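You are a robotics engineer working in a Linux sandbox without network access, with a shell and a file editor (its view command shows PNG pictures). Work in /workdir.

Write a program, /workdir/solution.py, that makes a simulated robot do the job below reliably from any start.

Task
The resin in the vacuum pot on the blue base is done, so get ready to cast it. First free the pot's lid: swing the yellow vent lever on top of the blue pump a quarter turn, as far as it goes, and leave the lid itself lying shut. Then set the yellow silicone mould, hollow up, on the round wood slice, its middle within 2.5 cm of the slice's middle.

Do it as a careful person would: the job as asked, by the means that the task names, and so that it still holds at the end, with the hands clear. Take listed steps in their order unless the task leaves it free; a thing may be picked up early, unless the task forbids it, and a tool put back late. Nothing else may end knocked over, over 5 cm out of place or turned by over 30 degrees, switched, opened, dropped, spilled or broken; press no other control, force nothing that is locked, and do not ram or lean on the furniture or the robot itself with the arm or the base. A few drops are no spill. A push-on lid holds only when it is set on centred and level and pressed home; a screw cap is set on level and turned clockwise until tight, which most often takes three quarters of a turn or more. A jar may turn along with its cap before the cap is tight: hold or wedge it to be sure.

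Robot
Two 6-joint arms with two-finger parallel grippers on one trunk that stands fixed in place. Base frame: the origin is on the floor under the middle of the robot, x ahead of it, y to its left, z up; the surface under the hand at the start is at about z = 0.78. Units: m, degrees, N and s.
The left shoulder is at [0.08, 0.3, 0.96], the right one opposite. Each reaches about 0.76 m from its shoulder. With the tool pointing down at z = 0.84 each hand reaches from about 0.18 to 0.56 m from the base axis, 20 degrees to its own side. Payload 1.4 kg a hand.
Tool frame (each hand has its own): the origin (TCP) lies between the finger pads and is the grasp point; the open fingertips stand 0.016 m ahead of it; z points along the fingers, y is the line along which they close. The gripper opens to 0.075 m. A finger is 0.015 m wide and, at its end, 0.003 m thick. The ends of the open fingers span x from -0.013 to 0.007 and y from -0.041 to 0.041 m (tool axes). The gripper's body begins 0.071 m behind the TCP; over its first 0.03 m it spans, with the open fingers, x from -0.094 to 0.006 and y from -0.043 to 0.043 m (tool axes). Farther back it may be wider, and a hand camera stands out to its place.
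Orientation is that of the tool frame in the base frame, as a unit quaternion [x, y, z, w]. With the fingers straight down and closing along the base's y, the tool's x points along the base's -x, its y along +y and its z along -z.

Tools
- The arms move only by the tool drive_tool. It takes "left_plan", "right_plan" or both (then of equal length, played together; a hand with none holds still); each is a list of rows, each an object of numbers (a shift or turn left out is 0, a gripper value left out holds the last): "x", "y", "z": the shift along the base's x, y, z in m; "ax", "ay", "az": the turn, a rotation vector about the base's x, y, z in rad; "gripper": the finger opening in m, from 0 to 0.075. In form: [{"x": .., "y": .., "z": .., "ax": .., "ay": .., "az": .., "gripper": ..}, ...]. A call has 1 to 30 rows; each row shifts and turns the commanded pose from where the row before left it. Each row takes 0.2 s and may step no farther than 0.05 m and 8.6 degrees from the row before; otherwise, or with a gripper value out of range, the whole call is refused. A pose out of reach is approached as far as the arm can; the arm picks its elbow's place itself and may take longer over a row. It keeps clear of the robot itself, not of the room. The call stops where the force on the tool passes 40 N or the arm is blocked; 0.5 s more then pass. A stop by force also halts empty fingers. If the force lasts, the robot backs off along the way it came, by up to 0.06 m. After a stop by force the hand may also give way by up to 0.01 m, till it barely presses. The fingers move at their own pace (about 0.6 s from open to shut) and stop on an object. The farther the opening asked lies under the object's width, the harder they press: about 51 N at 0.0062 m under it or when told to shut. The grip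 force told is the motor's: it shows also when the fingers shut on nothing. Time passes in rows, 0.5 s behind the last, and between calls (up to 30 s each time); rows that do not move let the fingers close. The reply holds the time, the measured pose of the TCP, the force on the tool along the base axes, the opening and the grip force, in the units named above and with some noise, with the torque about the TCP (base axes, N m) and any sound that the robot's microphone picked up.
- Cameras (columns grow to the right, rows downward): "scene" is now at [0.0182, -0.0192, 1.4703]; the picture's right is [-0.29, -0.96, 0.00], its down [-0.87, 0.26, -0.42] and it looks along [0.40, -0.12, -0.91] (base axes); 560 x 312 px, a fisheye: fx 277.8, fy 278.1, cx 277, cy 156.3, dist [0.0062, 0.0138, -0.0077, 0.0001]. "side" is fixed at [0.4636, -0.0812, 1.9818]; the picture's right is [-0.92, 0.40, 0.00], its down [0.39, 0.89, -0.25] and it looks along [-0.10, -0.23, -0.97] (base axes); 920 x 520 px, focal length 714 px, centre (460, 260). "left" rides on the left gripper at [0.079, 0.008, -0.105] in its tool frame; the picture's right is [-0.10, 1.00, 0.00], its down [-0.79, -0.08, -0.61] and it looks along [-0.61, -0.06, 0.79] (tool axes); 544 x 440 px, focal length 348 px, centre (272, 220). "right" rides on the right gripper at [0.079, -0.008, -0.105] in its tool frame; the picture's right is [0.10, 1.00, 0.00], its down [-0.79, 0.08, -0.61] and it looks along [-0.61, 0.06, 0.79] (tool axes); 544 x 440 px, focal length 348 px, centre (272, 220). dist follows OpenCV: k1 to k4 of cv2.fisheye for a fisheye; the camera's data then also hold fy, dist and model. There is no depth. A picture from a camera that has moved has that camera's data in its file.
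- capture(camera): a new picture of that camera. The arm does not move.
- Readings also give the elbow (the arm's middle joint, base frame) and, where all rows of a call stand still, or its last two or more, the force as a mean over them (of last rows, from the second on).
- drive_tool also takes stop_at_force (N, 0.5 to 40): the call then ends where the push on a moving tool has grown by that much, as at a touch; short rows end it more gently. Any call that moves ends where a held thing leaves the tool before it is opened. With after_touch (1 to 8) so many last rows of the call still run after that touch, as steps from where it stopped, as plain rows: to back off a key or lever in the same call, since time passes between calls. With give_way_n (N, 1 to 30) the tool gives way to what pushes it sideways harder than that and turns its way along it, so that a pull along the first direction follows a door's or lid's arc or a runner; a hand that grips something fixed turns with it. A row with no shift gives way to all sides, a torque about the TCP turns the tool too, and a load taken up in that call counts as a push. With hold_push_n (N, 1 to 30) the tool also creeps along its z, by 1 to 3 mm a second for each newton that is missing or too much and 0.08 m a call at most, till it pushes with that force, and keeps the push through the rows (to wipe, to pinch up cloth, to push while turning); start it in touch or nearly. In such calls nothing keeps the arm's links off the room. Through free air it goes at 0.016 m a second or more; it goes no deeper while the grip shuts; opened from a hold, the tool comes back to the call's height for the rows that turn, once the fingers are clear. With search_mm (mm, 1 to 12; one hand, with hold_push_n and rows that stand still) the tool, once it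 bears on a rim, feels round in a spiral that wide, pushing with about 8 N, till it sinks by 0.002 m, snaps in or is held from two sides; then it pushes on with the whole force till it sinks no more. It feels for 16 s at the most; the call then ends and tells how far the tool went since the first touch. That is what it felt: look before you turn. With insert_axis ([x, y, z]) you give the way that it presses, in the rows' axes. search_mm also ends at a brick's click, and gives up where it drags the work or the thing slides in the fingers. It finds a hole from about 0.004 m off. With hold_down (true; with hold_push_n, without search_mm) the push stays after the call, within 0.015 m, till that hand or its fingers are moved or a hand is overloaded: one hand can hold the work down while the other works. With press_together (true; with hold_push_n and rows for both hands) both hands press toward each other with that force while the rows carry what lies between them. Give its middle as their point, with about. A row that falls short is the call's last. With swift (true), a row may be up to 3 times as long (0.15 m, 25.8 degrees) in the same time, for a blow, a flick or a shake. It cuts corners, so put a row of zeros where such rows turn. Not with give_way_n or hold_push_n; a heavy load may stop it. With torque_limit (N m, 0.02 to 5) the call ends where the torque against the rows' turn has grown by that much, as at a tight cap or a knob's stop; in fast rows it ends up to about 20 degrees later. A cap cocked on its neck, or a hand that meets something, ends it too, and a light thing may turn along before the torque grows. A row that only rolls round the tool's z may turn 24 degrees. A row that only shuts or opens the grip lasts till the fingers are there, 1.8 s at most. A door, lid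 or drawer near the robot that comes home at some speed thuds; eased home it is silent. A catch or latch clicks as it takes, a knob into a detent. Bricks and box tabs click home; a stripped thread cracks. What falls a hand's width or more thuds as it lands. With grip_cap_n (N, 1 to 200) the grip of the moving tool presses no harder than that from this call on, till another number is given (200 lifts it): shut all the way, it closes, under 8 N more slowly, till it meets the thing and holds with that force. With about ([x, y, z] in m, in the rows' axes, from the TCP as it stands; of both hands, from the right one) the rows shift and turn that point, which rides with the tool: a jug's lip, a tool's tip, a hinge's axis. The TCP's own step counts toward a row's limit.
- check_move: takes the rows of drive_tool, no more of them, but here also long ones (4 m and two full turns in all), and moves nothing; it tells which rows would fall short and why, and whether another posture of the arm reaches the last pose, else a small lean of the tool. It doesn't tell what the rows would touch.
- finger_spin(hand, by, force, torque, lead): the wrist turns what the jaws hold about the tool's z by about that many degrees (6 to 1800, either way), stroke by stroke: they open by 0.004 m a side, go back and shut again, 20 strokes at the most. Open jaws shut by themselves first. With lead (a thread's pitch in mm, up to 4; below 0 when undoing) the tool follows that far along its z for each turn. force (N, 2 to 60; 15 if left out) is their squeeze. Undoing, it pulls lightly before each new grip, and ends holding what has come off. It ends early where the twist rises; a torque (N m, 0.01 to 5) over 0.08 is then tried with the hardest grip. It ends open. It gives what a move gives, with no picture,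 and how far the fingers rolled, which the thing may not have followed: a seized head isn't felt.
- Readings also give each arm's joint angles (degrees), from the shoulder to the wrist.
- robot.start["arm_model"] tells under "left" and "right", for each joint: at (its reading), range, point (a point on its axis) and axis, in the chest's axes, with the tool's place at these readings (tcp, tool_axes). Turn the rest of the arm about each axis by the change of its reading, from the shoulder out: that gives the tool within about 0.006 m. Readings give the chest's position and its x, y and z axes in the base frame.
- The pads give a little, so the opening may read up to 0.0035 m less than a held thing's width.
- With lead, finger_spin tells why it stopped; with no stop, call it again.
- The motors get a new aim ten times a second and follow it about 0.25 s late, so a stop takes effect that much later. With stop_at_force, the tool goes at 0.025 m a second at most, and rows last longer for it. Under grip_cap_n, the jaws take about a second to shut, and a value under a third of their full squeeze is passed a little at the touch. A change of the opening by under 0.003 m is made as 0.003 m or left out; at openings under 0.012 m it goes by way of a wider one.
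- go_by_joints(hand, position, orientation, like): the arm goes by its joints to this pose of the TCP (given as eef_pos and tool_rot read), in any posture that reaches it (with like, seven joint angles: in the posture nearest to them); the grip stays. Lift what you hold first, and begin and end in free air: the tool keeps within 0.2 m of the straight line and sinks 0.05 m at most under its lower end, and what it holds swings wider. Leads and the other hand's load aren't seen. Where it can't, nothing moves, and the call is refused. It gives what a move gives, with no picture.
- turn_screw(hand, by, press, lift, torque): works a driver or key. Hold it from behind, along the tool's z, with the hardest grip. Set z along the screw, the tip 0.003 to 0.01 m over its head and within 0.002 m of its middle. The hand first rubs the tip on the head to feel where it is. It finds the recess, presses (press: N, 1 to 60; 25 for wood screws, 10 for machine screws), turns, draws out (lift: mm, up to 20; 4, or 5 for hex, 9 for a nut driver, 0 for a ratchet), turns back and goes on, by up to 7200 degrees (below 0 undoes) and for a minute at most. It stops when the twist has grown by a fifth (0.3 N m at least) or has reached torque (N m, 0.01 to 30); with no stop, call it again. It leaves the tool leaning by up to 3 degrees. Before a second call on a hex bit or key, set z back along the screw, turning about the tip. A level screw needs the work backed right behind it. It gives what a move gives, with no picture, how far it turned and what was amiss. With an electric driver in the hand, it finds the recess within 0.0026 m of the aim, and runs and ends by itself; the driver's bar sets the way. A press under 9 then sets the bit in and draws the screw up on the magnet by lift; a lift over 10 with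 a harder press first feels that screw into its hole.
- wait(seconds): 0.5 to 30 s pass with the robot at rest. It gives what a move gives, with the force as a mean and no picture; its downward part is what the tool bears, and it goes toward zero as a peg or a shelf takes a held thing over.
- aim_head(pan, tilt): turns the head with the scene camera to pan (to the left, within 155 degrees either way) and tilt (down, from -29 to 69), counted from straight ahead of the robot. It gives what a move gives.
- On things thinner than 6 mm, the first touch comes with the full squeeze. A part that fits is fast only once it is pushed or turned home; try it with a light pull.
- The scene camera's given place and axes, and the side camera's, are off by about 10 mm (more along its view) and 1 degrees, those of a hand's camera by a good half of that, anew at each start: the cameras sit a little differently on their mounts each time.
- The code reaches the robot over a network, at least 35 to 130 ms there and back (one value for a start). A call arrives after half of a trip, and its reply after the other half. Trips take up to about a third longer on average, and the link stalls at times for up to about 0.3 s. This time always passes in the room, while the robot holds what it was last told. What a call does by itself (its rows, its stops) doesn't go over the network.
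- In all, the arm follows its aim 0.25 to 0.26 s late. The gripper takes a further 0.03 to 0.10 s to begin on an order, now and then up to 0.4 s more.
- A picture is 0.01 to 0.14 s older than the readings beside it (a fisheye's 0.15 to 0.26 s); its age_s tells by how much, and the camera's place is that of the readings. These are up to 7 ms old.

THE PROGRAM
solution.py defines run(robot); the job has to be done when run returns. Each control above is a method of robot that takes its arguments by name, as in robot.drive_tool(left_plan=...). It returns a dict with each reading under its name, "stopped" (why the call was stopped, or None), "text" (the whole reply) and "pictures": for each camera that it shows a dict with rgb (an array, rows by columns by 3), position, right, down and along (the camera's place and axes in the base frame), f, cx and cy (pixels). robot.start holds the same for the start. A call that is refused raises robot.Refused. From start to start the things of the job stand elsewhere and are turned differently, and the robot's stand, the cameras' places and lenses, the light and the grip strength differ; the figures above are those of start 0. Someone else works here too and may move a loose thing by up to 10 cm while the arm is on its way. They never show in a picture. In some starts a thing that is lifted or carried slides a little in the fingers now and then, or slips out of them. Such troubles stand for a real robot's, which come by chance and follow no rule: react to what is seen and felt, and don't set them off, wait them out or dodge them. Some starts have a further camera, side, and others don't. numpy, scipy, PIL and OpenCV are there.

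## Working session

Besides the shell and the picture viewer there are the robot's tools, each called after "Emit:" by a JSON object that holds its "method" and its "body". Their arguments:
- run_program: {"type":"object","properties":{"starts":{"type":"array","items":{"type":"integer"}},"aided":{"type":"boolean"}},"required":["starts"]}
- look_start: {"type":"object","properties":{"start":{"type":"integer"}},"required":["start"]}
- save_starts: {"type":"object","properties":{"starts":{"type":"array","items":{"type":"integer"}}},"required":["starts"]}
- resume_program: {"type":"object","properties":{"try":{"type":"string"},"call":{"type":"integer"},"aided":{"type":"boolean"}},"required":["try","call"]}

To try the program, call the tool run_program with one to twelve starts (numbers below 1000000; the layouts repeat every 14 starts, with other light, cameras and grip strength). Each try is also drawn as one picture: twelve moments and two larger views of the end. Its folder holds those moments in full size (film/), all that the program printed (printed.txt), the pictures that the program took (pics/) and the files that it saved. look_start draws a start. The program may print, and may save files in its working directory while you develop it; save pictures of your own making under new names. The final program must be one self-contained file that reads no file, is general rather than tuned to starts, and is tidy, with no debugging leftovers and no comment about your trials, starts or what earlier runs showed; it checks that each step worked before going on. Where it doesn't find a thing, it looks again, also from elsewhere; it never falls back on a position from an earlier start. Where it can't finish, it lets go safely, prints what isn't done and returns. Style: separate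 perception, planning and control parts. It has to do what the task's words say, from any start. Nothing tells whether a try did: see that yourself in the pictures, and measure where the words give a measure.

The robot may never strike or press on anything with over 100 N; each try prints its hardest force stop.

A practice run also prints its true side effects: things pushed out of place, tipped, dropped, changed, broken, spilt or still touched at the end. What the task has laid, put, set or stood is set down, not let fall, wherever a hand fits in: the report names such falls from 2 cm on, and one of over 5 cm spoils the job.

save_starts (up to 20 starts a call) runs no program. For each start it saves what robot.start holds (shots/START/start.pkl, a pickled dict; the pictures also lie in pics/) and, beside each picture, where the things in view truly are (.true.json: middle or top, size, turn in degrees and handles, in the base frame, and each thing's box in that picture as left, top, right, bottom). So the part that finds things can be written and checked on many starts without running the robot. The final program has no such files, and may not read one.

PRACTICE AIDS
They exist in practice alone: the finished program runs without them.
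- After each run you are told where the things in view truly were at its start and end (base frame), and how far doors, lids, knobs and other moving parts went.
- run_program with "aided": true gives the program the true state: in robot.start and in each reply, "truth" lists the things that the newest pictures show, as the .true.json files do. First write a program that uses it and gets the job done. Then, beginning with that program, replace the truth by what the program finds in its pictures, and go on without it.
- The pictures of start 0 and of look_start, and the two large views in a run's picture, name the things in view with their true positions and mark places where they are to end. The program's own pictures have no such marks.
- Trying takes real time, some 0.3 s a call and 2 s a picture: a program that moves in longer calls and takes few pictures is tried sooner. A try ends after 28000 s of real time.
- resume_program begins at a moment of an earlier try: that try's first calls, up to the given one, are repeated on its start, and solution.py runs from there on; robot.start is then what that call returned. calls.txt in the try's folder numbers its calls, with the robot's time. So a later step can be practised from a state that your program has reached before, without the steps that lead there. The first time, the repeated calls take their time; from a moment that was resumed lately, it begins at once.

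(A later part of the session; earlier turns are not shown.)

```bash
cd /workdir && cat build.sh && wc -l src/*.py && cat src/00_base.py src/01_shapes.py src/10_vision.py src/11_fingers.py
```

```text
#!/bin/bash
cd /workdir; cat src/*.py > solution.py; [ "$1" = dev ] && cat dev/debug.py >> solution.py; python -m py_compile solution.py && wc -l solution.py
  106 src/00_base.py
   44 src/01_shapes.py
  191 src/10_vision.py
   32 src/11_fingers.py
   67 src/12_pump.py
  148 src/13_things.py
   51 src/20_arm.py
  163 src/21_plan.py
  101 src/30_arm.py
  293 src/31_job.py
 1196 total
"""Vent the vacuum pot, then set the silicone mould on the wood slice.

The file has four parts: shapes and geometry, perception (model fits in the head
and hand cameras), planning (reach and clearance), and control (the job itself).
Lengths are in metres and angles in degrees unless noted.
"""
import copy
import itertools
from dataclasses import dataclass, replace

import cv2
import numpy as np
from scipy.spatial.transform import Rotation

# ---------------------------------------------------------------------------
# Shapes and geometry
# ---------------------------------------------------------------------------

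UP = np.array([0.0, 0.0, 1.0])
TABLE_Z = 0.78


def first(results):
    """The first result that is not None, if any."""
    return next((result for result in results if result is not None), None)


def unit(v):
    v = np.asarray(v, float)
    return v / np.linalg.norm(v, axis=-1, keepdims=True)


def wrap(angle, period=360.0):
    return (angle + period / 2) % period - period / 2


def heading(angle):
    """The level unit vector at this azimuth."""
    return np.array([np.cos(np.radians(angle)), np.sin(np.radians(angle)), 0.0])


def azimuth(v):
    return np.degrees(np.arctan2(v[1], v[0]))


def about_z(angle):
    return np.column_stack([heading(angle), heading(angle + 90), UP])


def turn(rotation_vector):
    """The matrix of a rotation vector given in degrees."""
    return cv2.Rodrigues(np.radians(np.asarray(rotation_vector, float)))[0]


def turn_between(start, end):
    """The rotation vector, in degrees, that takes one orientation to the other."""
    return Rotation.from_matrix(end @ start.T).as_rotvec(degrees=True)


def tool_axes(yaw, pitch):
    """The tool points along azimuth yaw, pitch below level; its jaws close level."""
    z = heading(yaw) * np.cos(np.radians(pitch)) - UP * np.sin(np.radians(pitch))
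    y = heading(yaw + 90)
    return np.column_stack([np.cross(y, z), y, z])


@dataclass(frozen=True)
class Pose:
    """A frame: its origin and its axes (as columns) in a parent frame."""
    p: np.ndarray
    R: np.ndarray

    def __call__(self, points):
        return np.asarray(points, float) @ self.R.T + self.p

    def __matmul__(self, other):
        return Pose(self(other.p), self.R @ other.R)

    def inverse(self):
        return Pose(-self.R.T @ self.p, self.R.T)

    def shifted(self, shift):
        return Pose(self.p + shift, self.R)

    @property
    def yaw(self):
        return azimuth(self.R[:, 0])


def level_pose(x, y, z, yaw):
    return Pose(np.array([x, y, z], float), about_z(yaw))


def rounded_box(low, high, radius, slabs=2):
    """Points whose convex hull is a box with rounded edges."""
    low, high = np.array(low) + radius, np.array(high) - radius
    corners = list(itertools.product(np.linspace(low[0], high[0], slabs), *zip(low[1:], high[1:])))
    ball = unit([d for d in itertools.product((-1, -0.45, 0, 0.45, 1), repeat=3) if max(map(abs, d)) == 1])
    return (np.array(corners)[:, None] + radius * ball).reshape(-1, 3)


def cylinder(x, y, radius, bottom, top, sides=48):
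    """Points whose convex hull is an upright cylinder."""
    ring = np.array([radius * heading(a) + [x, y, 0] for a in np.arange(sides) * 360 / sides])
    return np.vstack([ring + UP * bottom, ring + UP * top])

# The pump's frame: origin on the table under the lever's pivot, x toward the pump's
# back, y toward the pot.  The shut lever points along -y and opens clockwise to -x.
BODY_BOX = ((-0.0598, -0.0549, 0.03), (0.159, 0.0549, 0.15))
PLINTH_BOX = ((-0.07, -0.06, 0.0), (0.17, 0.27, 0.03))
POT_BOX = ((-0.045, 0.065, 0.03), (0.17, 0.255, 0.22))
LEVER_REACH, LEVER_TAIL, LEVER_HALF_WIDTH, LEVER_Z = 0.0418, 0.0078, 0.0058, 0.179
LEVER_TRAVEL, LEVER_ANGLES = 90.0, (0, 30, 60, 90)
BODY = rounded_box(*BODY_BOX, 0.008, slabs=5)
PLINTH = rounded_box(*PLINTH_BOX, 0.004)
POT = cylinder(0.05, 0.16, 0.085, 0.03, 0.175)
GAUGE = cylinder(0.0, 0.112, 0.028, -0.0688, -0.0598)[:, [2, 0, 1]]
LEVER = rounded_box((-LEVER_TAIL, -LEVER_HALF_WIDTH, LEVER_Z - 0.0077),
                    (LEVER_REACH, LEVER_HALF_WIDTH, LEVER_Z + 0.0077), 0.0025)

# The mould's and the slice's frames lie in the middle of their undersides; the mould's x runs along it.
MOULD_HALF, MOULD_HEIGHT = np.array([0.042, 0.030]), 0.016
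SLICE_RADIUS, FACE_RADIUS, SLICE_HEIGHT = 0.0475, 0.0445, 0.014
ROUND = np.array([heading(a)[:2] for a in np.arange(0, 360, 6)])
SQUARISH = np.sign(ROUND) * np.abs(ROUND) ** 0.57
MOULD = np.vstack([np.c_[SQUARISH * (MOULD_HALF - inset), np.full(len(ROUND), z)]
                   for inset, z in ((0.001, 0.0), (0.0, 0.004), (0.0005, 0.009), (0.002, 0.013), (0.006, MOULD_HEIGHT))])
RIM, HOLLOW = SQUARISH * (MOULD_HALF - 0.009), SQUARISH * [0.021, 0.011]
FACE = cylinder(0, 0, FACE_RADIUS, SLICE_HEIGHT, SLICE_HEIGHT)

# The outline of the open +y finger as its hand's camera sees it, in the tool frame.
OPEN = 0.075
FINGER_OUTLINE = np.array([(0.006, 0.0512, -0.025), (0.006, 0.045, -0.0106), (0.006, 0.0399, 0.016),
                           (0.006, 0.0375, 0.016), (-0.0045, 0.0375, 0.0155), (-0.0334, 0.0375, -0.0256)])
# Outer points of the hand in the tool frame: fingertips, finger roots, palm, motor and camera.
HAND = np.array([point for xs, ys, zs in (((-0.005, 0.006), (-0.04, 0.04), (0.016,)),
                                          ((-0.06, 0.006), (-0.07, 0.07), (-0.06,)),
                                          ((-0.094, -0.044, 0.006), (-0.055, 0.055), (-0.07, -0.1)),
                                          ((-0.08, -0.01), (-0.035, 0.035), (-0.17,)),
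                                          ((0.065, 0.1), (-0.022, 0.022), (-0.13, -0.095)))
                 for point in itertools.product(xs, ys, zs)])
# The plate that the arms stand on, about the chest's frame.
CHEST_BOX = ((-0.1, -0.435, -0.13), (0.165, 0.435, -0.07))


def lever_frame(angle):
    """The lever's frame in the pump's, opened by this angle."""
    return level_pose(0, 0, 0, -90 - angle)


# ---------------------------------------------------------------------------
# Perception
# ---------------------------------------------------------------------------

class Picture:
    """A picture with its camera: pose (x right, y down, z along) and lens.

    `doubt` is how many degrees the camera's pose may be off; `hidden` marks covered pixels.
    """

    def __init__(self, data):
        self.rgb = cv2.GaussianBlur(np.asarray(data["rgb"], np.float32), (0, 0), 0.7)
        axes = np.column_stack([data["right"], data["down"], data["along"]])
        self.pose = Pose(np.array(data["position"], float), Rotation.from_matrix(axes).as_matrix())
        self.focal = np.array([data["f"], data.get("fy", data["f"])], float)
        self.centre = np.array([data["cx"], data["cy"]], float) - 0.5
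        self.dist = np.array(data["dist"], float) if data.get("model") == "fisheye" else None
        self.size = np.array(self.rgb.shape[1::-1])
        red, green, blue = np.log(np.moveaxis(self.rgb, 2, 0) + 10)
        self.light = (red + green + blue) / 3
        self.blue = blue - red
        self.yellow = green - blue - 0.5 * np.abs(red - green)
        self.doubt, self.hidden = 1.0, np.zeros(red.shape, bool)

    def _bend(self, angle):
        return angle * np.polyval(np.r_[self.dist[::-1], 1], angle ** 2)

    def project(self, points):
        """The pixels of points given in the camera's frame."""
        side, depth = points[..., :2], points[..., 2:]
        if self.dist is None:
            return side / np.maximum(depth, 1e-4) * self.focal + self.centre
        off_axis = np.linalg.norm(side, axis=-1, keepdims=True) + 1e-9
        bent = self._bend(np.minimum(np.arctan2(off_axis, depth), 1.5))
        return side / off_axis * bent * self.focal + self.centre

    def ray(self, pixel):
        """The direction, in the camera's frame, in which a pixel looks."""
        side = (np.asarray(pixel, float) - self.centre) / self.focal
        if self.dist is None:
            return unit(np.r_[side, 1])
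        angles = np.linspace(0, 1.4, 141)
        bent = np.linalg.norm(side) + 1e-9
        angle = np.interp(bent, self._bend(angles), angles)
        return np.r_[side / bent * np.sin(angle), np.cos(angle)]

    def shows(self, pixels, margin=4):
        return np.all((pixels > margin) & (pixels < self.size - 1 - margin), axis=-1)

    def mask(self, *clouds):
        """The pixels covered by convex shapes given in the camera's frame."""
        mask = np.zeros(self.light.shape, np.uint8)
        for cloud in clouds:
            cloud = cloud[cloud[:, 2] > 0.015]
            if len(cloud) > 2:
                hull = cv2.convexHull(np.round(self.project(cloud) * 8).astype(np.int32))
                cv2.fillConvexPoly(mask, hull, 1, shift=3)
        return mask > 0

    def without(self, covered):
        """The same picture with more pixels hidden."""
        other = copy.copy(self)
        other.hidden = self.hidden | covered
        return other


def sample(image, pixels):
    pixels = np.asarray(pixels, np.float32)
    return cv2.remap(image, pixels[..., 0], pixels[..., 1], cv2.INTER_LINEAR, borderMode=cv2.BORDER_REPLICATE)


def trace(picture, corners, spacing):
    """Evenly spaced points along a polyline, with its left-hand normals in the picture."""
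    pixels = picture.project(corners)
    steps = np.diff(pixels, axis=0)
    lengths = np.linalg.norm(steps, axis=1) + 1e-9
    ends = np.cumsum(lengths)
    along = np.arange(spacing / 2, ends[-1], spacing)
    index = np.searchsorted(ends, along)
    share = 1 - (ends[index] - along) / lengths[index]
    near, far = corners[index], corners[index + 1]
    share = share * near[:, 2] / (share * near[:, 2] + (1 - share) * far[:, 2])
    normals = steps[index][:, ::-1] * [1, -1] / lengths[index, None]
    return near + share[:, None] * (far - near), normals


def silhouette(picture, placed, cloud, spacing):
    """Points on a convex shape's outline (in its own frame) and their outward normals."""
    points = placed(cloud)
    points = points[points[:, 2] > 0.015]
    if len(points) < 3:
        return np.zeros((0, 3)), np.zeros((0, 2))
    hull = cv2.convexHull(picture.project(points).astype(np.float32), returnPoints=False).ravel()
    points, normals = trace(picture, points[np.r_[hull, hull[0]]], spacing)
    seen = picture.shows(picture.project(points))
    return placed.inverse()(points[seen]), normals[seen]


def behind_box(points, eye, box):
    """Which points a box hides from the eye."""
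    rays = points - eye + 1e-9
    low, high = (np.array(box[0]) + 0.001 - eye) / rays, (np.array(box[1]) - 0.001 - eye) / rays
    enter, leave = np.minimum(low, high).max(axis=1), np.maximum(low, high).min(axis=1)
    return (enter < leave) & (enter < 0.97) & (leave > 0)


def find_edges(picture, cue, least, pixels, normals, reach):
    """Search along each normal for the place where the cue drops by at least `least`.

    Returns the pixels found, set on the nearest colour edge, and which searches succeeded.
    """
    offsets = np.arange(-reach - 2, reach + 3)
    profile = sample(cue, pixels[:, None] + offsets[:, None] * normals[:, None])
    drop = profile[:, :-4] - profile[:, 4:]
    best = np.argmax(np.minimum(drop, 3 * least + 0.3 * drop) * np.exp(-0.5 * (offsets[2:-2] / reach) ** 2), axis=1)
    rows = np.arange(len(pixels))
    found = pixels + offsets[2:-2][best, None] * normals
    near = np.arange(-3, 3.1, 0.5)
    colours = sample(picture.rgb, found[:, None] + near[:, None] * normals[:, None])
    change = np.linalg.norm(colours[:, 2:] - colours[:, :-2], axis=2) * np.exp(-0.5 * (near[1:-1] / 2.5) ** 2)
    weight = np.maximum(change - 0.6 * change.max(axis=1, keepdims=True), 0) + 1e-9
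    found = found + (weight @ near[1:-1] / weight.sum(axis=1))[:, None] * normals
    return found, drop[rows, best] > least


@dataclass
class Contour:
    """One part's outline for a fit: `place` maps the parameters to its pose in the camera."""
    name: str
    place: object
    points: np.ndarray
    normals: np.ndarray
    cue: np.ndarray
    least: float

    def only(self, keep):
        return replace(self, points=self.points[keep], normals=self.normals[keep])


@dataclass
class Fit:
    """The fitted parameters, and for each part how many outline points matched, of how many."""
    x: np.ndarray
    matched: dict
    tried: dict

    def share(self, name):
        return self.matched.get(name, 0) / max(self.tried.get(name, 0), 8)


def fit_contours(picture, contours, start, prior, spread, reaches, grain=1.5):
    """Move a model's parameters until its contours lie on the picture's edges.

    `contours(x)` lists the model's contours; `prior` and `spread` say what x is expected
    to be; an edge within `grain` pixels of its contour is a match.
    """
    x, spread = np.array(start, float), np.array(spread, float)
    matched, tried = {}, {}
    for reach in reaches:
        parts, matched, tried = [], {}, {}
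        for contour in contours(x):
            if len(contour.points):
                u, v = picture.project(contour.place(x)(contour.points)).round().astype(int).T
                contour = contour.only(~picture.hidden[np.clip(v, 0, picture.size[1] - 1), np.clip(u, 0, picture.size[0] - 1)])
            if len(contour.points):
                pixels = picture.project(contour.place(x)(contour.points))
                edges, good = find_edges(picture, contour.cue, contour.least, pixels, contour.normals, reach)
                parts.append((contour.only(good), edges[good]))
                tried[contour.name] = len(good)
        if not parts:
            break

        def misses(x, parts=parts):
            return [np.sum((picture.project(c.place(x)(c.points)) - edges) * c.normals, axis=1) for c, edges in parts]

        error = np.concatenate(misses(x))
        slope = np.column_stack([(np.concatenate(misses(x + 0.01 * step)) - error) / 0.01 for step in np.diag(spread)])
        step, scale = np.zeros(len(x)), max(grain / 2, reach / 4)
        for _ in range(6):
            weight = 0.25 / scale ** 2 / (1 + ((error + slope @ step) / scale) ** 2)
            step = -np.linalg.solve(slope.T * weight @ slope + np.eye(len(x)),
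                                    slope.T * weight @ error + (x - prior) / spread)
        x = x + step * spread
        matched = {c.name: int(np.sum(np.abs(miss) < grain)) for (c, _), miss in zip(parts, misses(x))}
    return Fit(x, matched, tried)


def peaks(image, least, apart, count):
    """The (row, column) indices of an image's highest local maxima."""
    top = (image >= cv2.dilate(image, np.ones((2 * apart + 1,) * 2, np.uint8))) & (image > least)
    return sorted(map(tuple, np.argwhere(top)), key=lambda index: -image[index])[:count]
def locate_tool(picture, nominal):
    """The tool's true pose in its own camera, from the outlines of the open fingers."""
    def place(x):
        return Pose(nominal.p + x[:3], turn(x[3:]) @ nominal.R)

    def contours(x):
        found = []
        for name, corners in (("plus", FINGER_OUTLINE[::-1]), ("minus", FINGER_OUTLINE * [1, -1, 1])):
            points, normals = trace(picture, place(x)(corners), 2.5)
            found.append(Contour(name, place, place(x).inverse()(points), normals, -picture.light, 0.06))
        return found

    shifts = np.array(list(itertools.product(np.arange(-18, 19), np.arange(-18, 19), np.arange(-20, 21, 4)))) / 1000
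    score = -40 * np.linalg.norm(shifts, axis=1) ** 2
    for contour in contours(np.zeros(6)):
        pixels = picture.project(nominal(contour.points[::2]) + shifts[:, None])
        normals = 2 * contour.normals[::2]
        drop = sample(contour.cue, pixels - normals) - sample(contour.cue, pixels + normals)
        score += np.clip(drop, -0.05, 0.2).mean(axis=1)
    fit = fit_contours(picture, contours, np.r_[shifts[np.argmax(score)], 0, 0, 0], np.zeros(6),
                       [0.006, 0.006, 0.006, 0.6, 0.6, 0.6], (4, 3, 3))
    return place(fit.x), min(fit.share("plus"), fit.share("minus"))


def gripper_mask(picture, tool, gap=OPEN):
    """The pixels that the gripper covers in its own camera."""
    finger = np.vstack([FINGER_OUTLINE, (0.006, 0.07, -0.06), (-0.06, 0.0375, -0.06)]) - [0, (OPEN - gap) / 2, 0]
    palm = np.array(list(itertools.product((-0.094, 0.008), (-0.09, 0.09), (-0.08, -0.058))))
    mask = picture.mask(tool(finger), tool(finger * [1, -1, 1]), tool(palm))
    return cv2.dilate(mask.astype(np.uint8), np.ones((9, 9), np.uint8)) > 0
```

```bash
cd /workdir && cat src/12_pump.py src/13_things.py
```

```text
def glancing(points, eye):
    """Which points lie on the body's front or top where the eye sees that too flatly to show its colour."""
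    sight = unit(eye - points)
    front = (points[:, 0] < BODY_BOX[0][0] + 0.008) & (-0.2 < sight[:, 0]) & (sight[:, 0] < 0.04)
    top = (points[:, 2] > BODY_BOX[1][2] - 0.008) & (-0.04 < sight[:, 2]) & (sight[:, 2] < 0.2)
    return front | top


def pump_contours(picture, place, angle, spacing):
    """The outlines of the pump's body, gauge and lever that the camera can see.

    `place(x)` is the pump's pose in the camera and `angle(x)` the lever's opening.
    """
    def place_lever(x):
        return place(x) @ lever_frame(angle(x))

    def contours(x):
        eye = place(x).inverse().p
        body = Contour("body", place, *silhouette(picture, place(x), BODY, spacing), picture.blue, 0.12)
        body = body.only((body.points[:, 2] > BODY_BOX[0][2] + 0.012) & ~behind_box(body.points, eye, POT_BOX)
                         & ~glancing(body.points, eye))
        gauge = Contour("gauge", place, *silhouette(picture, place(x), GAUGE, spacing), -picture.blue, 0.12)
        face = eye + (gauge.points - eye) * ((BODY_BOX[0][0] - eye[0]) / (gauge.points[:, :1] - eye[0]))
        gauge = gauge.only((eye[0] < -0.07) & (np.abs(face[:, 1]) < 0.05) & (face[:, 2] < 0.148) & ~glancing(face, eye))
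        lever = Contour("lever", place_lever, *silhouette(picture, place_lever(x), LEVER, spacing / 2),
                        picture.yellow + 0.5 * picture.light * (eye[2] > LEVER_Z + 0.03), 0.2)
        lever = lever.only(~behind_box(lever_frame(angle(x))(lever.points), eye, BODY_BOX))
        return [body, gauge, lever]
    return contours


def yellow_spots(picture, size, count):
    """The pixels where patches about this many pixels wide stand out most in yellow."""
    yellow = np.maximum(picture.yellow, np.percentile(picture.yellow, 25))
    spots = cv2.GaussianBlur(yellow, (0, 0), size / 3) - cv2.GaussianBlur(yellow, (0, 0), size * 1.5)
    return [np.array(index[::-1], float) for index in peaks(spots, 0.08, int(size * 2), count)]


def fit_pump_close(picture, tip, guess, angles, slack):
    """The pump's pose and the lever's angle from a hand camera, or None.

    `guess` is the pump's expected pose, good to about `slack` near the point `tip`;
    `angles` are the lever's likely angles.
    """
    view = picture.pose.inverse()

    def place(x):
        spin = turn(x[3:6])
        return view @ Pose(tip + spin @ (guess.p - tip) + x[:3], spin @ guess.R)

    contours = pump_contours(picture, place, lambda x: x[6], 6)
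    spread = [slack] * 3 + [min(slack * 250, 5)] * 3 + [15 if len(angles) > 1 else 2]
    fits = []
    for angle in angles:
        prior = np.r_[np.zeros(6), angle]
        middle = (view @ guess @ lever_frame(angle))(LEVER.mean(axis=0))
        distance = np.linalg.norm(middle)
        spots = yellow_spots(picture, 0.014 * picture.focal[0] / distance, 3)
        shifts = [picture.pose.R @ (picture.ray(pixel) * distance - middle) for pixel in spots]
        for shift in [np.zeros(3)] + [s for s in shifts if 0.004 < np.linalg.norm(s) < 4 * slack]:
            fits.append(fit_contours(picture, contours, np.r_[shift, 0, 0, 0, angle], prior, spread,
                                     (24, 16, 12, 8, 5, 4, 3)))
    best = max(fits, key=lambda fit: sum(fit.matched.values()))
    lever, body = best.share("lever") > 0.45, best.matched.get("body", 0) + best.matched.get("gauge", 0)
    if not (lever and body >= 15 if len(angles) > 1 else lever or body >= 60):
        return None
    return picture.pose @ place(best.x), np.clip(best.x[6], 0, LEVER_TRAVEL)

def find_pump(picture, angle):
    """The pump's pose on the table from a distant picture, or None; its lever stands near `angle`.

    Each yellow spot is tried as the lever, with the blue body and plinth turned around it.
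    """
    view = picture.pose.inverse()
    middle = lever_frame(angle)(LEVER.mean(axis=0))
    blue = np.clip(picture.blue - np.median(picture.blue), 0, 0.6)

    def score(pose):
        body, plinth, pot = (picture.mask((view @ pose)(cloud)) for cloud in (BODY, PLINTH, POT))
        painted = body | plinth & ~pot
        around = (cv2.dilate((painted | pot).astype(np.uint8), np.ones((9, 9), np.uint8)) > 0) & ~painted
        return blue[painted].sum() / (painted.sum() + 200) - blue[around].sum() / (around.sum() + 1)

    guesses = []
    for pixel in yellow_spots(picture, 0.014 * picture.focal[0], 20):
        ray = picture.pose.R @ picture.ray(pixel)
        spot = picture.pose.p + ray * (TABLE_Z + LEVER_Z - picture.pose.p[2]) / min(ray[2], -1e-3)
        if np.linalg.norm(spot[:2]) < 1.2:
            guesses += [Pose(spot - about_z(yaw) @ middle, about_z(yaw)) for yaw in range(0, 360, 8)]

    found = []
    for guess in sorted(guesses, key=score, reverse=True)[:6]:
        def place(x, guess=guess):
            """Shift and turn on the table, with the camera's own error in height and tilt."""
            tilt = Pose(np.zeros(3), turn(view.R @ [x[5], x[6], 0]))
            return tilt @ view @ level_pose(*(guess.p + x[:3]), guess.yaw + x[3])

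        fit = fit_contours(picture, pump_contours(picture, place, lambda x: angle + x[4], 3), np.zeros(7),
                           np.zeros(7), [0.05, 0.05, 0.01, 15, 8, 1.0, 1.0], (8, 6, 5, 4, 3, 3, 3))
        whole = picture.shows(picture.project(place(fit.x)(BODY))).all()
        if whole and min(fit.share("body"), fit.share("lever")) > 0.55 and score(picture.pose @ place(fit.x)) > 0.05:
            found.append((sum(fit.matched.values()),
                          level_pose(*(guess.p[:2] + fit.x[:2]), TABLE_Z, guess.yaw + fit.x[3])))
    return max(found, key=lambda item: item[0])[1] if found else None


class TopView:
    """A picture redrawn as seen from above, on a level square around a spot."""
    STEP, PAD = 0.0025, 30

    def __init__(self, picture, middle, half):
        steps = np.arange(-half, half, self.STEP)
        self.points = middle + np.dstack([*np.meshgrid(steps, steps), np.zeros((len(steps),) * 2)])
        seen = picture.pose.inverse()(self.points)
        self.pixels = picture.project(seen)
        covered = sample(picture.hidden.astype(np.float32), self.pixels) > 0
        self.valid = picture.shows(self.pixels, 1) & (seen[..., 2] > 0.02) & ~covered

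    def match(self, cue, outline, inside, outside):
        """For each spot, how clearly the cue drops across an outline laid there (up to 1)."""
        image = np.where(self.valid, cv2.GaussianBlur(sample(cue, self.pixels), (0, 0), 0.6), np.nan)
        padded = np.pad(image, self.PAD, constant_values=np.nan)

        def at(offset):
            u, v = self.PAD + np.round(offset / self.STEP).astype(int)
            return padded[v:v + len(image), u:u + len(image)]

        drops = np.array([at(point - inside * out) - np.fmin.reduce([at(point + step * out) for step in outside])
                          for point, out in zip(outline, unit(outline))])
        seen = np.sum(np.isfinite(drops), axis=0)
        return np.nansum(np.clip(drops / 0.4, -1, 1), axis=0) / (0.85 * np.maximum(seen, len(outline) / 3) + 0.15 * len(outline))


def fit_level(picture, guess, shape, cue, least):
    """Fit the outline of a thing that lies about level near `guess`; returns its pose and the share matched."""
    start = picture.pose.inverse() @ guess
    scale = picture.focal[0] / np.linalg.norm(start.p)

    def place(x):
        return start @ Pose(x[:3], turn([x[3], x[4], 0]) @ about_z(x[5]))

    def contours(x):
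        return [Contour("outline", place, *silhouette(picture, place(x), shape, max(2.0, 0.003 * scale)), cue, least)]

    reaches = [max(3, int(scale * reach)) for reach in (0.01, 0.007, 0.005, 0.004, 0.003)]
    fit = fit_contours(picture, contours, np.zeros(6), np.zeros(6),
                       [0.02, 0.02, 0.012, picture.doubt, picture.doubt, 15], reaches, max(1.5, 0.0016 * scale))
    return picture.pose @ place(fit.x), fit.share("outline")


def shades(picture, cue, pose, outline, z):
    """A cue's values along a level outline in a thing's frame; NaN where that is not in view."""
    pixels = picture.project((picture.pose.inverse() @ pose)(np.c_[outline, np.full(len(outline), z)]))[None]
    seen = picture.shows(pixels, 1) & (sample(picture.hidden.astype(np.float32), pixels) == 0)
    return np.where(seen, sample(cue, pixels), np.nan)


def middling(values):
    """The median of the values that are known."""
    return np.nanmedian(values) if np.isfinite(values).any() else np.nan


def find_mould(picture, near, half):
    """The mould's pose, or None, searching a square of half-width `half` around `near`."""
    top = TopView(picture, near + UP * MOULD_HEIGHT / 2, half)
    yaws = np.arange(0, 180, 15)
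    match = np.array([top.match(picture.yellow, (SQUARISH[::3] * MOULD_HALF) @ about_z(yaw)[:2, :2].T, 0.006, [0.007])
                      for yaw in yaws])
    for row, column in peaks(match.max(axis=0), 0.6, 10, 4):
        guess = level_pose(*top.points[row, column, :2], near[2], yaws[np.argmax(match[:, row, column])])
        pose, share = fit_level(picture, guess, MOULD, picture.yellow, 0.15)
        if share > 0.6 and middling(shades(picture, picture.yellow, pose, RIM, MOULD_HEIGHT)) > 0.45:
            return pose
    return None


def find_slice(picture, near, half, mould):
    """The slice's pose, or None, searching a square of half-width `half` around `near`.

    It is a light wooden disc with a dark heart and dark bark; the mould may cover part of it.
    """
    picture = picture.without(picture.mask((picture.pose.inverse() @ mould)(MOULD * [1.03, 1.03, 1])))
    top = TopView(picture, near + UP * SLICE_HEIGHT, half)
    match = top.match(picture.light, ROUND[::2] * FACE_RADIUS, 0.007, [-0.001, 0.002, 0.005, 0.008])
    neutral = np.percentile(picture.blue, 90)
    for row, column in peaks(match, 0.35, 10, 8):
        pose, share = fit_level(picture, level_pose(*top.points[row, column, :2], near[2], 0), FACE, picture.light, 0.12)

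        def ring(cue, radius, pose=pose):
            return middling(shades(picture, cue, pose, ROUND * radius, SLICE_HEIGHT))

        wooden = ring(picture.blue, 0.038) < neutral - 0.25 and abs(
            ring(picture.yellow, 0.038) - ring(picture.yellow, 0.07)) < 0.2
        pale_heart = ring(picture.light, 0.033) - ring(picture.light, 0.006) < 0.12
        if share > 0.85 and wooden and not pale_heart:
            return pose
    return None


def shows_hollow(picture, mould):
    """Whether the mould's upper side has a hollow, which is darker along its walls than the rim."""
    rim, hollow = (shades(picture, picture.light, mould, outline, MOULD_HEIGHT) for outline in (RIM, HOLLOW))
    return middling(rim - hollow) > 0.03


def upright(pose, about):
    """A pose seen through a slightly tilted camera, turned level about a point of the hand."""
    tilt = turn(np.degrees(np.cross(pose.R[:, 2], UP)))
    return level_pose(*(about + tilt @ (pose.p - about)), azimuth(tilt @ pose.R[:, 0]))


def resting(picture, pose, z):
    """A pose seen from afar, slid along the line of sight to the height at which it must lie."""
    eye = picture.pose.p
    return level_pose(*(eye + (pose.p - eye) * (z - eye[2]) / (pose.p[2] - eye[2])), pose.yaw)
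```

```bash
cd /workdir && cat src/20_arm.py src/21_plan.py src/30_arm.py
```

```text
# ---------------------------------------------------------------------------
# Planning
# ---------------------------------------------------------------------------

class ArmModel:
    """Closed-form kinematics of one arm: base yaw, three pitch joints, wrist yaw, roll."""
    MOVING = [0, 1, 3, 4, 5, 6]
    LEAST_SLACK = 0.004

    def __init__(self, start, side):
        model = start["arm_model"][side]
        chest = Pose(np.array(start["chest position"]), np.array(start["chest axes"]).T)
        points, axes = chest(model["point"]), np.array(model["axis"]) @ chest.R.T
        tool = chest @ Pose(np.array(model["tcp"]), np.array(model["tool_axes"]).T)
        wrist = points[5] + axes[5] * np.dot(points[6] - points[5], axes[5])
        self.base = np.r_[points[0, :2], points[1, 2]]
        self.offset, self.upper, self.fore, self.link = np.linalg.norm(
            np.diff([self.base, points[1], points[3], points[4], wrist], axis=0), axis=1)
        self.wrist = tool.inverse()(wrist)
        angles, own_axes, _ = self._geometry(tool)
        self.sign = np.sign(np.sum(own_axes * axes[self.MOVING], axis=1))
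        self.zero = np.array(model["at"])[self.MOVING] - self.sign * angles
        self.range = np.array(model["range"])[self.MOVING]

    def _geometry(self, tool):
        """The joints' angles and axes for a tool pose, and the line from the shoulder to the last pitch joint."""
        wrist, (x, y, z) = tool(self.wrist), tool.R.T
        out = unit((wrist - self.base) * [1, 1, 0])
        side = np.array([-out[1], out[0], 0])
        ahead = unit(z - side * (z @ side))
        normal = out * -ahead[2] + UP * (ahead @ out)
        span = wrist - self.link * ahead - self.base - self.offset * out
        bend = np.arccos(np.clip((span @ span - self.upper ** 2 - self.fore ** 2) / (2 * self.upper * self.fore), -1, 1))
        dip = (np.arctan2(-span[2], span @ out)
               - np.arctan2(self.fore * np.sin(bend), self.upper + self.fore * np.cos(bend)))
        angles = [np.arctan2(out[1], out[0]), dip, bend, np.arctan2(-ahead[2], ahead @ out) - dip - bend,
                  np.arcsin(np.clip(z @ side, -1, 1)), np.arctan2(normal @ y, -normal @ x)]
        return np.degrees(angles), np.array([UP, side, side, side, normal, z]), span

    def solve(self, tool):
        """The joint angles for a tool pose, the reach to spare and the least angle left to a joint's end."""
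        angles, _, span = self._geometry(tool)
        joints = wrap(self.zero + self.sign * angles)
        margin = np.min(np.minimum(joints - self.range[:, 0], self.range[:, 1] - joints))
        return joints, self.upper + self.fore - np.linalg.norm(span), margin

    def within_reach(self, aim):
        """The same aim, drawn toward the shoulder as far as is needed to keep the elbow slightly bent."""
        span = self._geometry(aim.pose)[2]
        return aim.shifted(-unit(span) * max(np.linalg.norm(span) + self.LEAST_SLACK - self.upper - self.fore, 0))


@dataclass(frozen=True)
class Aim:
    """A goal for the tool: the TCP's place, and where the fingers point."""
    p: np.ndarray
    yaw: float
    pitch: float

    @classmethod
    def putting(cls, point, place, yaw, pitch):
        """The aim that puts a point of the tool at a place."""
        return cls(place - tool_axes(yaw, pitch) @ point, yaw, pitch)

    @classmethod
    def of(cls, tool):
        yaw = azimuth(tool.R[:, 1]) - 90
        return cls(tool.p, yaw, np.degrees(np.arctan2(-tool.R[2, 2], tool.R[:, 2] @ heading(yaw))))

    @property
    def pose(self):
        return Pose(self.p, tool_axes(self.yaw, self.pitch))

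    def shifted(self, shift):
        return replace(self, p=self.p + shift)


def wrist_turn(model, aim):
    """The tool's yaw counted from the direction in which the arm stretches."""
    return wrap(aim.yaw - azimuth(aim.p - model.base))


def line(model, start, end):
    """Aims along a straight move; the wrist turns the way that keeps it off its ends."""
    swing = wrap(azimuth(end.p - model.base) - azimuth(start.p - model.base))
    yaw = swing + wrist_turn(model, end) - wrist_turn(model, start)
    shares = np.linspace(0, 1, 2 + int(abs(yaw) / 45))[1:]
    return [Aim(start.p + s * (end.p - start.p), start.yaw + s * yaw, start.pitch + s * (end.pitch - start.pitch))
            for s in shares]


TUCK_RADIUS = 0.28


def tucked(model, bearing):
    """The hand drawn in, above all that stands on the table, on this side of its shoulder."""
    return Aim(model.base + TUCK_RADIUS * heading(bearing) + 0.05 * UP, bearing, 65.0)


def route(model, start, end):
    """A way that lifts the hand, draws it in, swings it round the shoulder and reaches out again."""
    bearing = azimuth(start.p - model.base)
    outward = np.linalg.norm((start.p - model.base)[:2]) - TUCK_RADIUS
    rise = np.clip(model.base[2] - start.p[2], 0, 0.05)
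    lifted = start.shifted(UP * rise - heading(bearing) * np.clip(outward, 0, 0.03))
    swing = wrap(azimuth(end.p - model.base) - bearing)
    arc = [tucked(model, bearing + s * swing) for s in np.linspace(0, 1, 2 + int(abs(swing) / 20))]
    return [lifted] + line(model, lifted, arc[0]) + arc[1:] + line(model, arc[-1], end)


# The lever is pushed round with the inner face of the open -y finger, which stays clear of the pot.
PUSH_TIP = np.array([0.0, -OPEN / 2, 0.016])
OVERLAP, STAND_OFF, OVERSHOOT = 0.012, 0.011, 0.01


@dataclass(frozen=True)
class Push:
    """How the hand stands for the lever: its yaw in the pump's frame and its pitch."""
    side: str
    yaw: float
    pitch: float

    def aim(self, pump, angle, gap, back=0.0):
        """The finger `gap` short of touching the lever at this angle, drawn back by `back`."""
        along, ahead = heading(-90 - angle), heading(-180 - angle)
        if angle + self.yaw < 90:
            tip = LEVER_REACH * along + OVERLAP * heading(self.yaw) - gap * heading(self.yaw + 90)
        else:
            tip = (LEVER_REACH - OVERLAP) * along - gap * ahead
        height = LEVER_Z + 0.001 - OVERLAP * np.sin(np.radians(self.pitch))
        tip = tip - LEVER_HALF_WIDTH * ahead - back * heading(self.yaw) + height * UP
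        return Aim.putting(PUSH_TIP, pump(tip), pump.yaw + self.yaw, self.pitch)

    def stroke(self, angle):
        """The angles and gaps from beside the lever to its stop; a finger square to the lever drags it by friction."""
        press = np.interp(self.yaw, (10, 40), (0.008, 0.004))
        return ([(angle, gap) for gap in np.arange(STAND_OFF, -0.002, -0.003)]
                + [(a, -press) for a in np.arange(LEVER_TRAVEL, angle, -6)[::-1]] + [(LEVER_TRAVEL, -OVERSHOOT)])

    def viewpoint(self, model, pump):
        """Above and before the lever, with the pump's top and front in the hand's camera."""
        place = self.aim(pump, 0, STAND_OFF, 0.06).p + 0.07 * UP
        inward = unit((model.base - place) * [1, 1, 0])
        aims = (Aim(place + step * inward, pump.yaw + self.yaw - 10, 40.0) for step in np.arange(0, 0.3, 0.005))
        return next((aim for aim in aims if model.solve(aim.pose)[1] > 0.015), None)


def plan_push(models, pump):
    """The hand and stance that reach the whole stroke, as much from the lever's side as can be."""
    def merit(push):
        ends = (push.aim(pump, 0, STAND_OFF), push.aim(pump, LEVER_TRAVEL, -OVERSHOOT))
        slack, margin = np.min([models[push.side].solve(aim.pose)[1:] for aim in ends], axis=0)
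        if slack < -0.03 or margin < 3:
            return -np.inf
        return np.sqrt(60 * push.yaw) + 0.3 * push.pitch - 1500 * max(0, 0.015 - slack) - 2 * max(0, 15 - margin)

    best = max(itertools.starmap(Push, itertools.product(models, range(2, 63, 2), range(-5, 31, 5))), key=merit)
    return best if np.isfinite(merit(best)) else None


# The mould is taken across its width, with the fingertips on what it lies on.
GRASP_TIP = np.array([0.002, 0.0, 0.016])
HOVER, ABOVE, CARRY = 0.09, 0.033, 0.015
LEAST_COMFORT = -0.3


def clearance(tool, obstacles):
    """The least distance from the hand to the obstacles, each a frame with a box in it."""
    points = tool(HAND)
    distances = []
    for frame, (low, high) in obstacles:
        local = frame.inverse()(points)
        distances.append(np.linalg.norm(np.maximum(np.maximum(low - local, local - high), 0), axis=1).min())
    return min(distances)


def comfort(model, aim, obstacles):
    """How easily the arm holds an aim and hovers above it: 1 is at ease, 0 is tight."""
    rates = [1.0]
    for pose in (aim.pose, aim.shifted(HOVER * UP).pose):
        _, slack, margin = model.solve(pose)
        rates += [slack / 0.05, (margin - 3) / 17, (clearance(pose, obstacles) - 0.01) / 0.03]
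    return min(rates)


def plan_put(model, held, place, start, obstacles):
    """The aim that sets the tool point `held` at a place, tilted as at `start`, and its merit."""
    def merit(aim):
        return comfort(model, aim, obstacles) - abs(wrap(aim.yaw - start.yaw)) / 600

    best = max((Aim.putting(held, place, start.yaw + yaw, start.pitch) for yaw in range(0, 360, 10)), key=merit)
    return best, merit(best)


def side_steps(model, aim, obstacles):
    """Aims beside this one from which the hand's camera sees past what the hand holds, the easiest first."""
    aims = [aim.shifted(0.06 * heading(aim.yaw + side)) for side in (65, -65, 0)]
    rated = sorted(((comfort(model, step, obstacles), step) for step in aims), key=lambda pair: -pair[0])
    return [step for ease, step in rated if ease > LEAST_COMFORT]


def plan_pick(models, mould, place, obstacles):
    """The side and aim for taking the mould such that the same hand can set it down at a place."""
    options = []
    for side, flip, pitch in itertools.product(models, (0, 180), range(55, 121, 5)):
        pick = Aim.putting(GRASP_TIP, mould.p, mould.yaw + flip, pitch)
        ease = comfort(models[side], pick, obstacles[side])
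        if ease > LEAST_COMFORT:
            ease = min(ease, plan_put(models[side], GRASP_TIP, place, pick, obstacles[side])[1])
            stretch = np.linalg.norm(mould.p - models[side].base) + np.linalg.norm(place - models[side].base)
            if ease > LEAST_COMFORT:
                options.append((min(ease, 0.6) - abs(pitch - 85) / 100 - stretch / 2, side, pick))
    return max(options, key=lambda option: option[0])[1:] if options else None


# ---------------------------------------------------------------------------
# Control
# ---------------------------------------------------------------------------

FAST, SLOW, GENTLE = 0.03, 0.01, 0.004  # metres a row
GRIP_FORCE = 25
MOST_BIAS = 0.03


class Setback(Exception):
    """A step went wrong; it may be tried again."""


class Arm:
    """One arm with its gripper and camera.

    The joints are soft, so the arm is sent to its aim plus a `bias` that `settle` learns.
    """

    def __init__(self, robot, side):
        self.robot, self.side = robot, side
        self.model = ArmModel(robot.start, side)
        self._read(robot.start)
        self.command, self.bias = self.pose, np.zeros(3)
        self.home = self.aim = Aim.of(self.pose)
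        self.nominal = Picture(robot.start["pictures"][side]).pose.inverse() @ self.pose
        self.tool, self.tool_quality = self.nominal, 0.0

    def _read(self, reply):
        rotation = Rotation.from_quat(reply[f"{self.side}_tool_rot"]).as_matrix()
        self.pose = Pose(np.array(reply[f"{self.side}_eef_pos"], float), rotation)
        self.gap = reply[f"{self.side}_finger_gap"]

    def _drive(self, rows, **options):
        for done in range(0, len(rows), 30):
            try:
                reply = self.robot.drive_tool(**{f"{self.side}_plan": rows[done:done + 30]}, **options)
                self._read(reply)
                stopped = reply["stopped"]
            except self.robot.Refused as refusal:
                stopped = str(refusal)
            if stopped:
                self.command, self.aim, self.bias = self.pose, Aim.of(self.pose), np.zeros(3)
                raise Setback(f"the {self.side} arm was stopped: {stopped}")

    def move(self, aims, step=FAST):
        rows = []
        for aim in map(self.model.within_reach, aims):
            goal = self.model.within_reach(aim.shifted(self.bias)).pose
            shift, rotation = goal.p - self.command.p, turn_between(self.command.R, goal.R)
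            count = int(np.ceil(max(np.linalg.norm(shift) / step, np.linalg.norm(rotation) / (200 * step), 1)))
            values = (np.r_[shift, np.radians(rotation)] / count).tolist()
            rows += [dict(zip(("x", "y", "z", "ax", "ay", "az"), values))] * count
            self.command, self.aim = goal, aim
        self._drive(rows)

    def travel(self, aim):
        self.bias = np.zeros(3)
        self.move(route(self.model, self.aim, aim))

    def miss(self, point):
        """How far a point of the tool is from where the aim wants it."""
        return self.aim.pose(point) - self.pose(point)

    def settle(self, point, tolerance=0.002, effort=0.03):
        """Work against friction and sag until a point of the tool is in place.

        The bias changes by `effort` at most, which limits the force where something is in the way.
        """
        low, high = np.maximum(self.bias - effort, -MOST_BIAS), np.minimum(self.bias + effort, MOST_BIAS)
        before = np.full(3, np.inf)
        for _ in range(8):
            miss = self.miss(point)
            stuck = np.abs(miss - before) < 0.0007
            nudge = np.sign(miss) * np.clip(np.abs(miss), 0.005 * stuck, 0.012) * (np.abs(miss) > tolerance * 0.7)
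            goal = self.model.within_reach(self.aim.shifted(np.clip(self.bias + nudge, low, high)))
            if np.all(np.abs(miss) < tolerance) or np.linalg.norm(goal.p - self.command.p) < 0.001:
                return
            self.bias, before = goal.p - self.aim.p, miss
            self.move([self.aim], SLOW)

    def grip(self, opening):
        self._drive([{"gripper": opening}], grip_cap_n=GRIP_FORCE)
        self._drive([{"gripper": opening}] * 2)

    def wait(self, seconds):
        self._read(self.robot.wait(seconds=seconds))

    def look(self):
        """A picture whose camera is placed as the fingers in it show, so that it agrees with the arm's readings."""
        self.wait(0.5)
        picture = Picture(self.robot.capture(camera=self.side)["pictures"][self.side])
        if self.gap > OPEN - 0.001 and self.tool_quality < 0.85:
            tool, quality = locate_tool(picture, self.nominal)
            if quality > self.tool_quality:
                self.tool, self.tool_quality = tool, quality
        picture.pose = picture.pose @ self.nominal @ self.tool.inverse()
        picture.hidden, picture.doubt = gripper_mask(picture, self.tool, self.gap), 3.0
        return picture
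```

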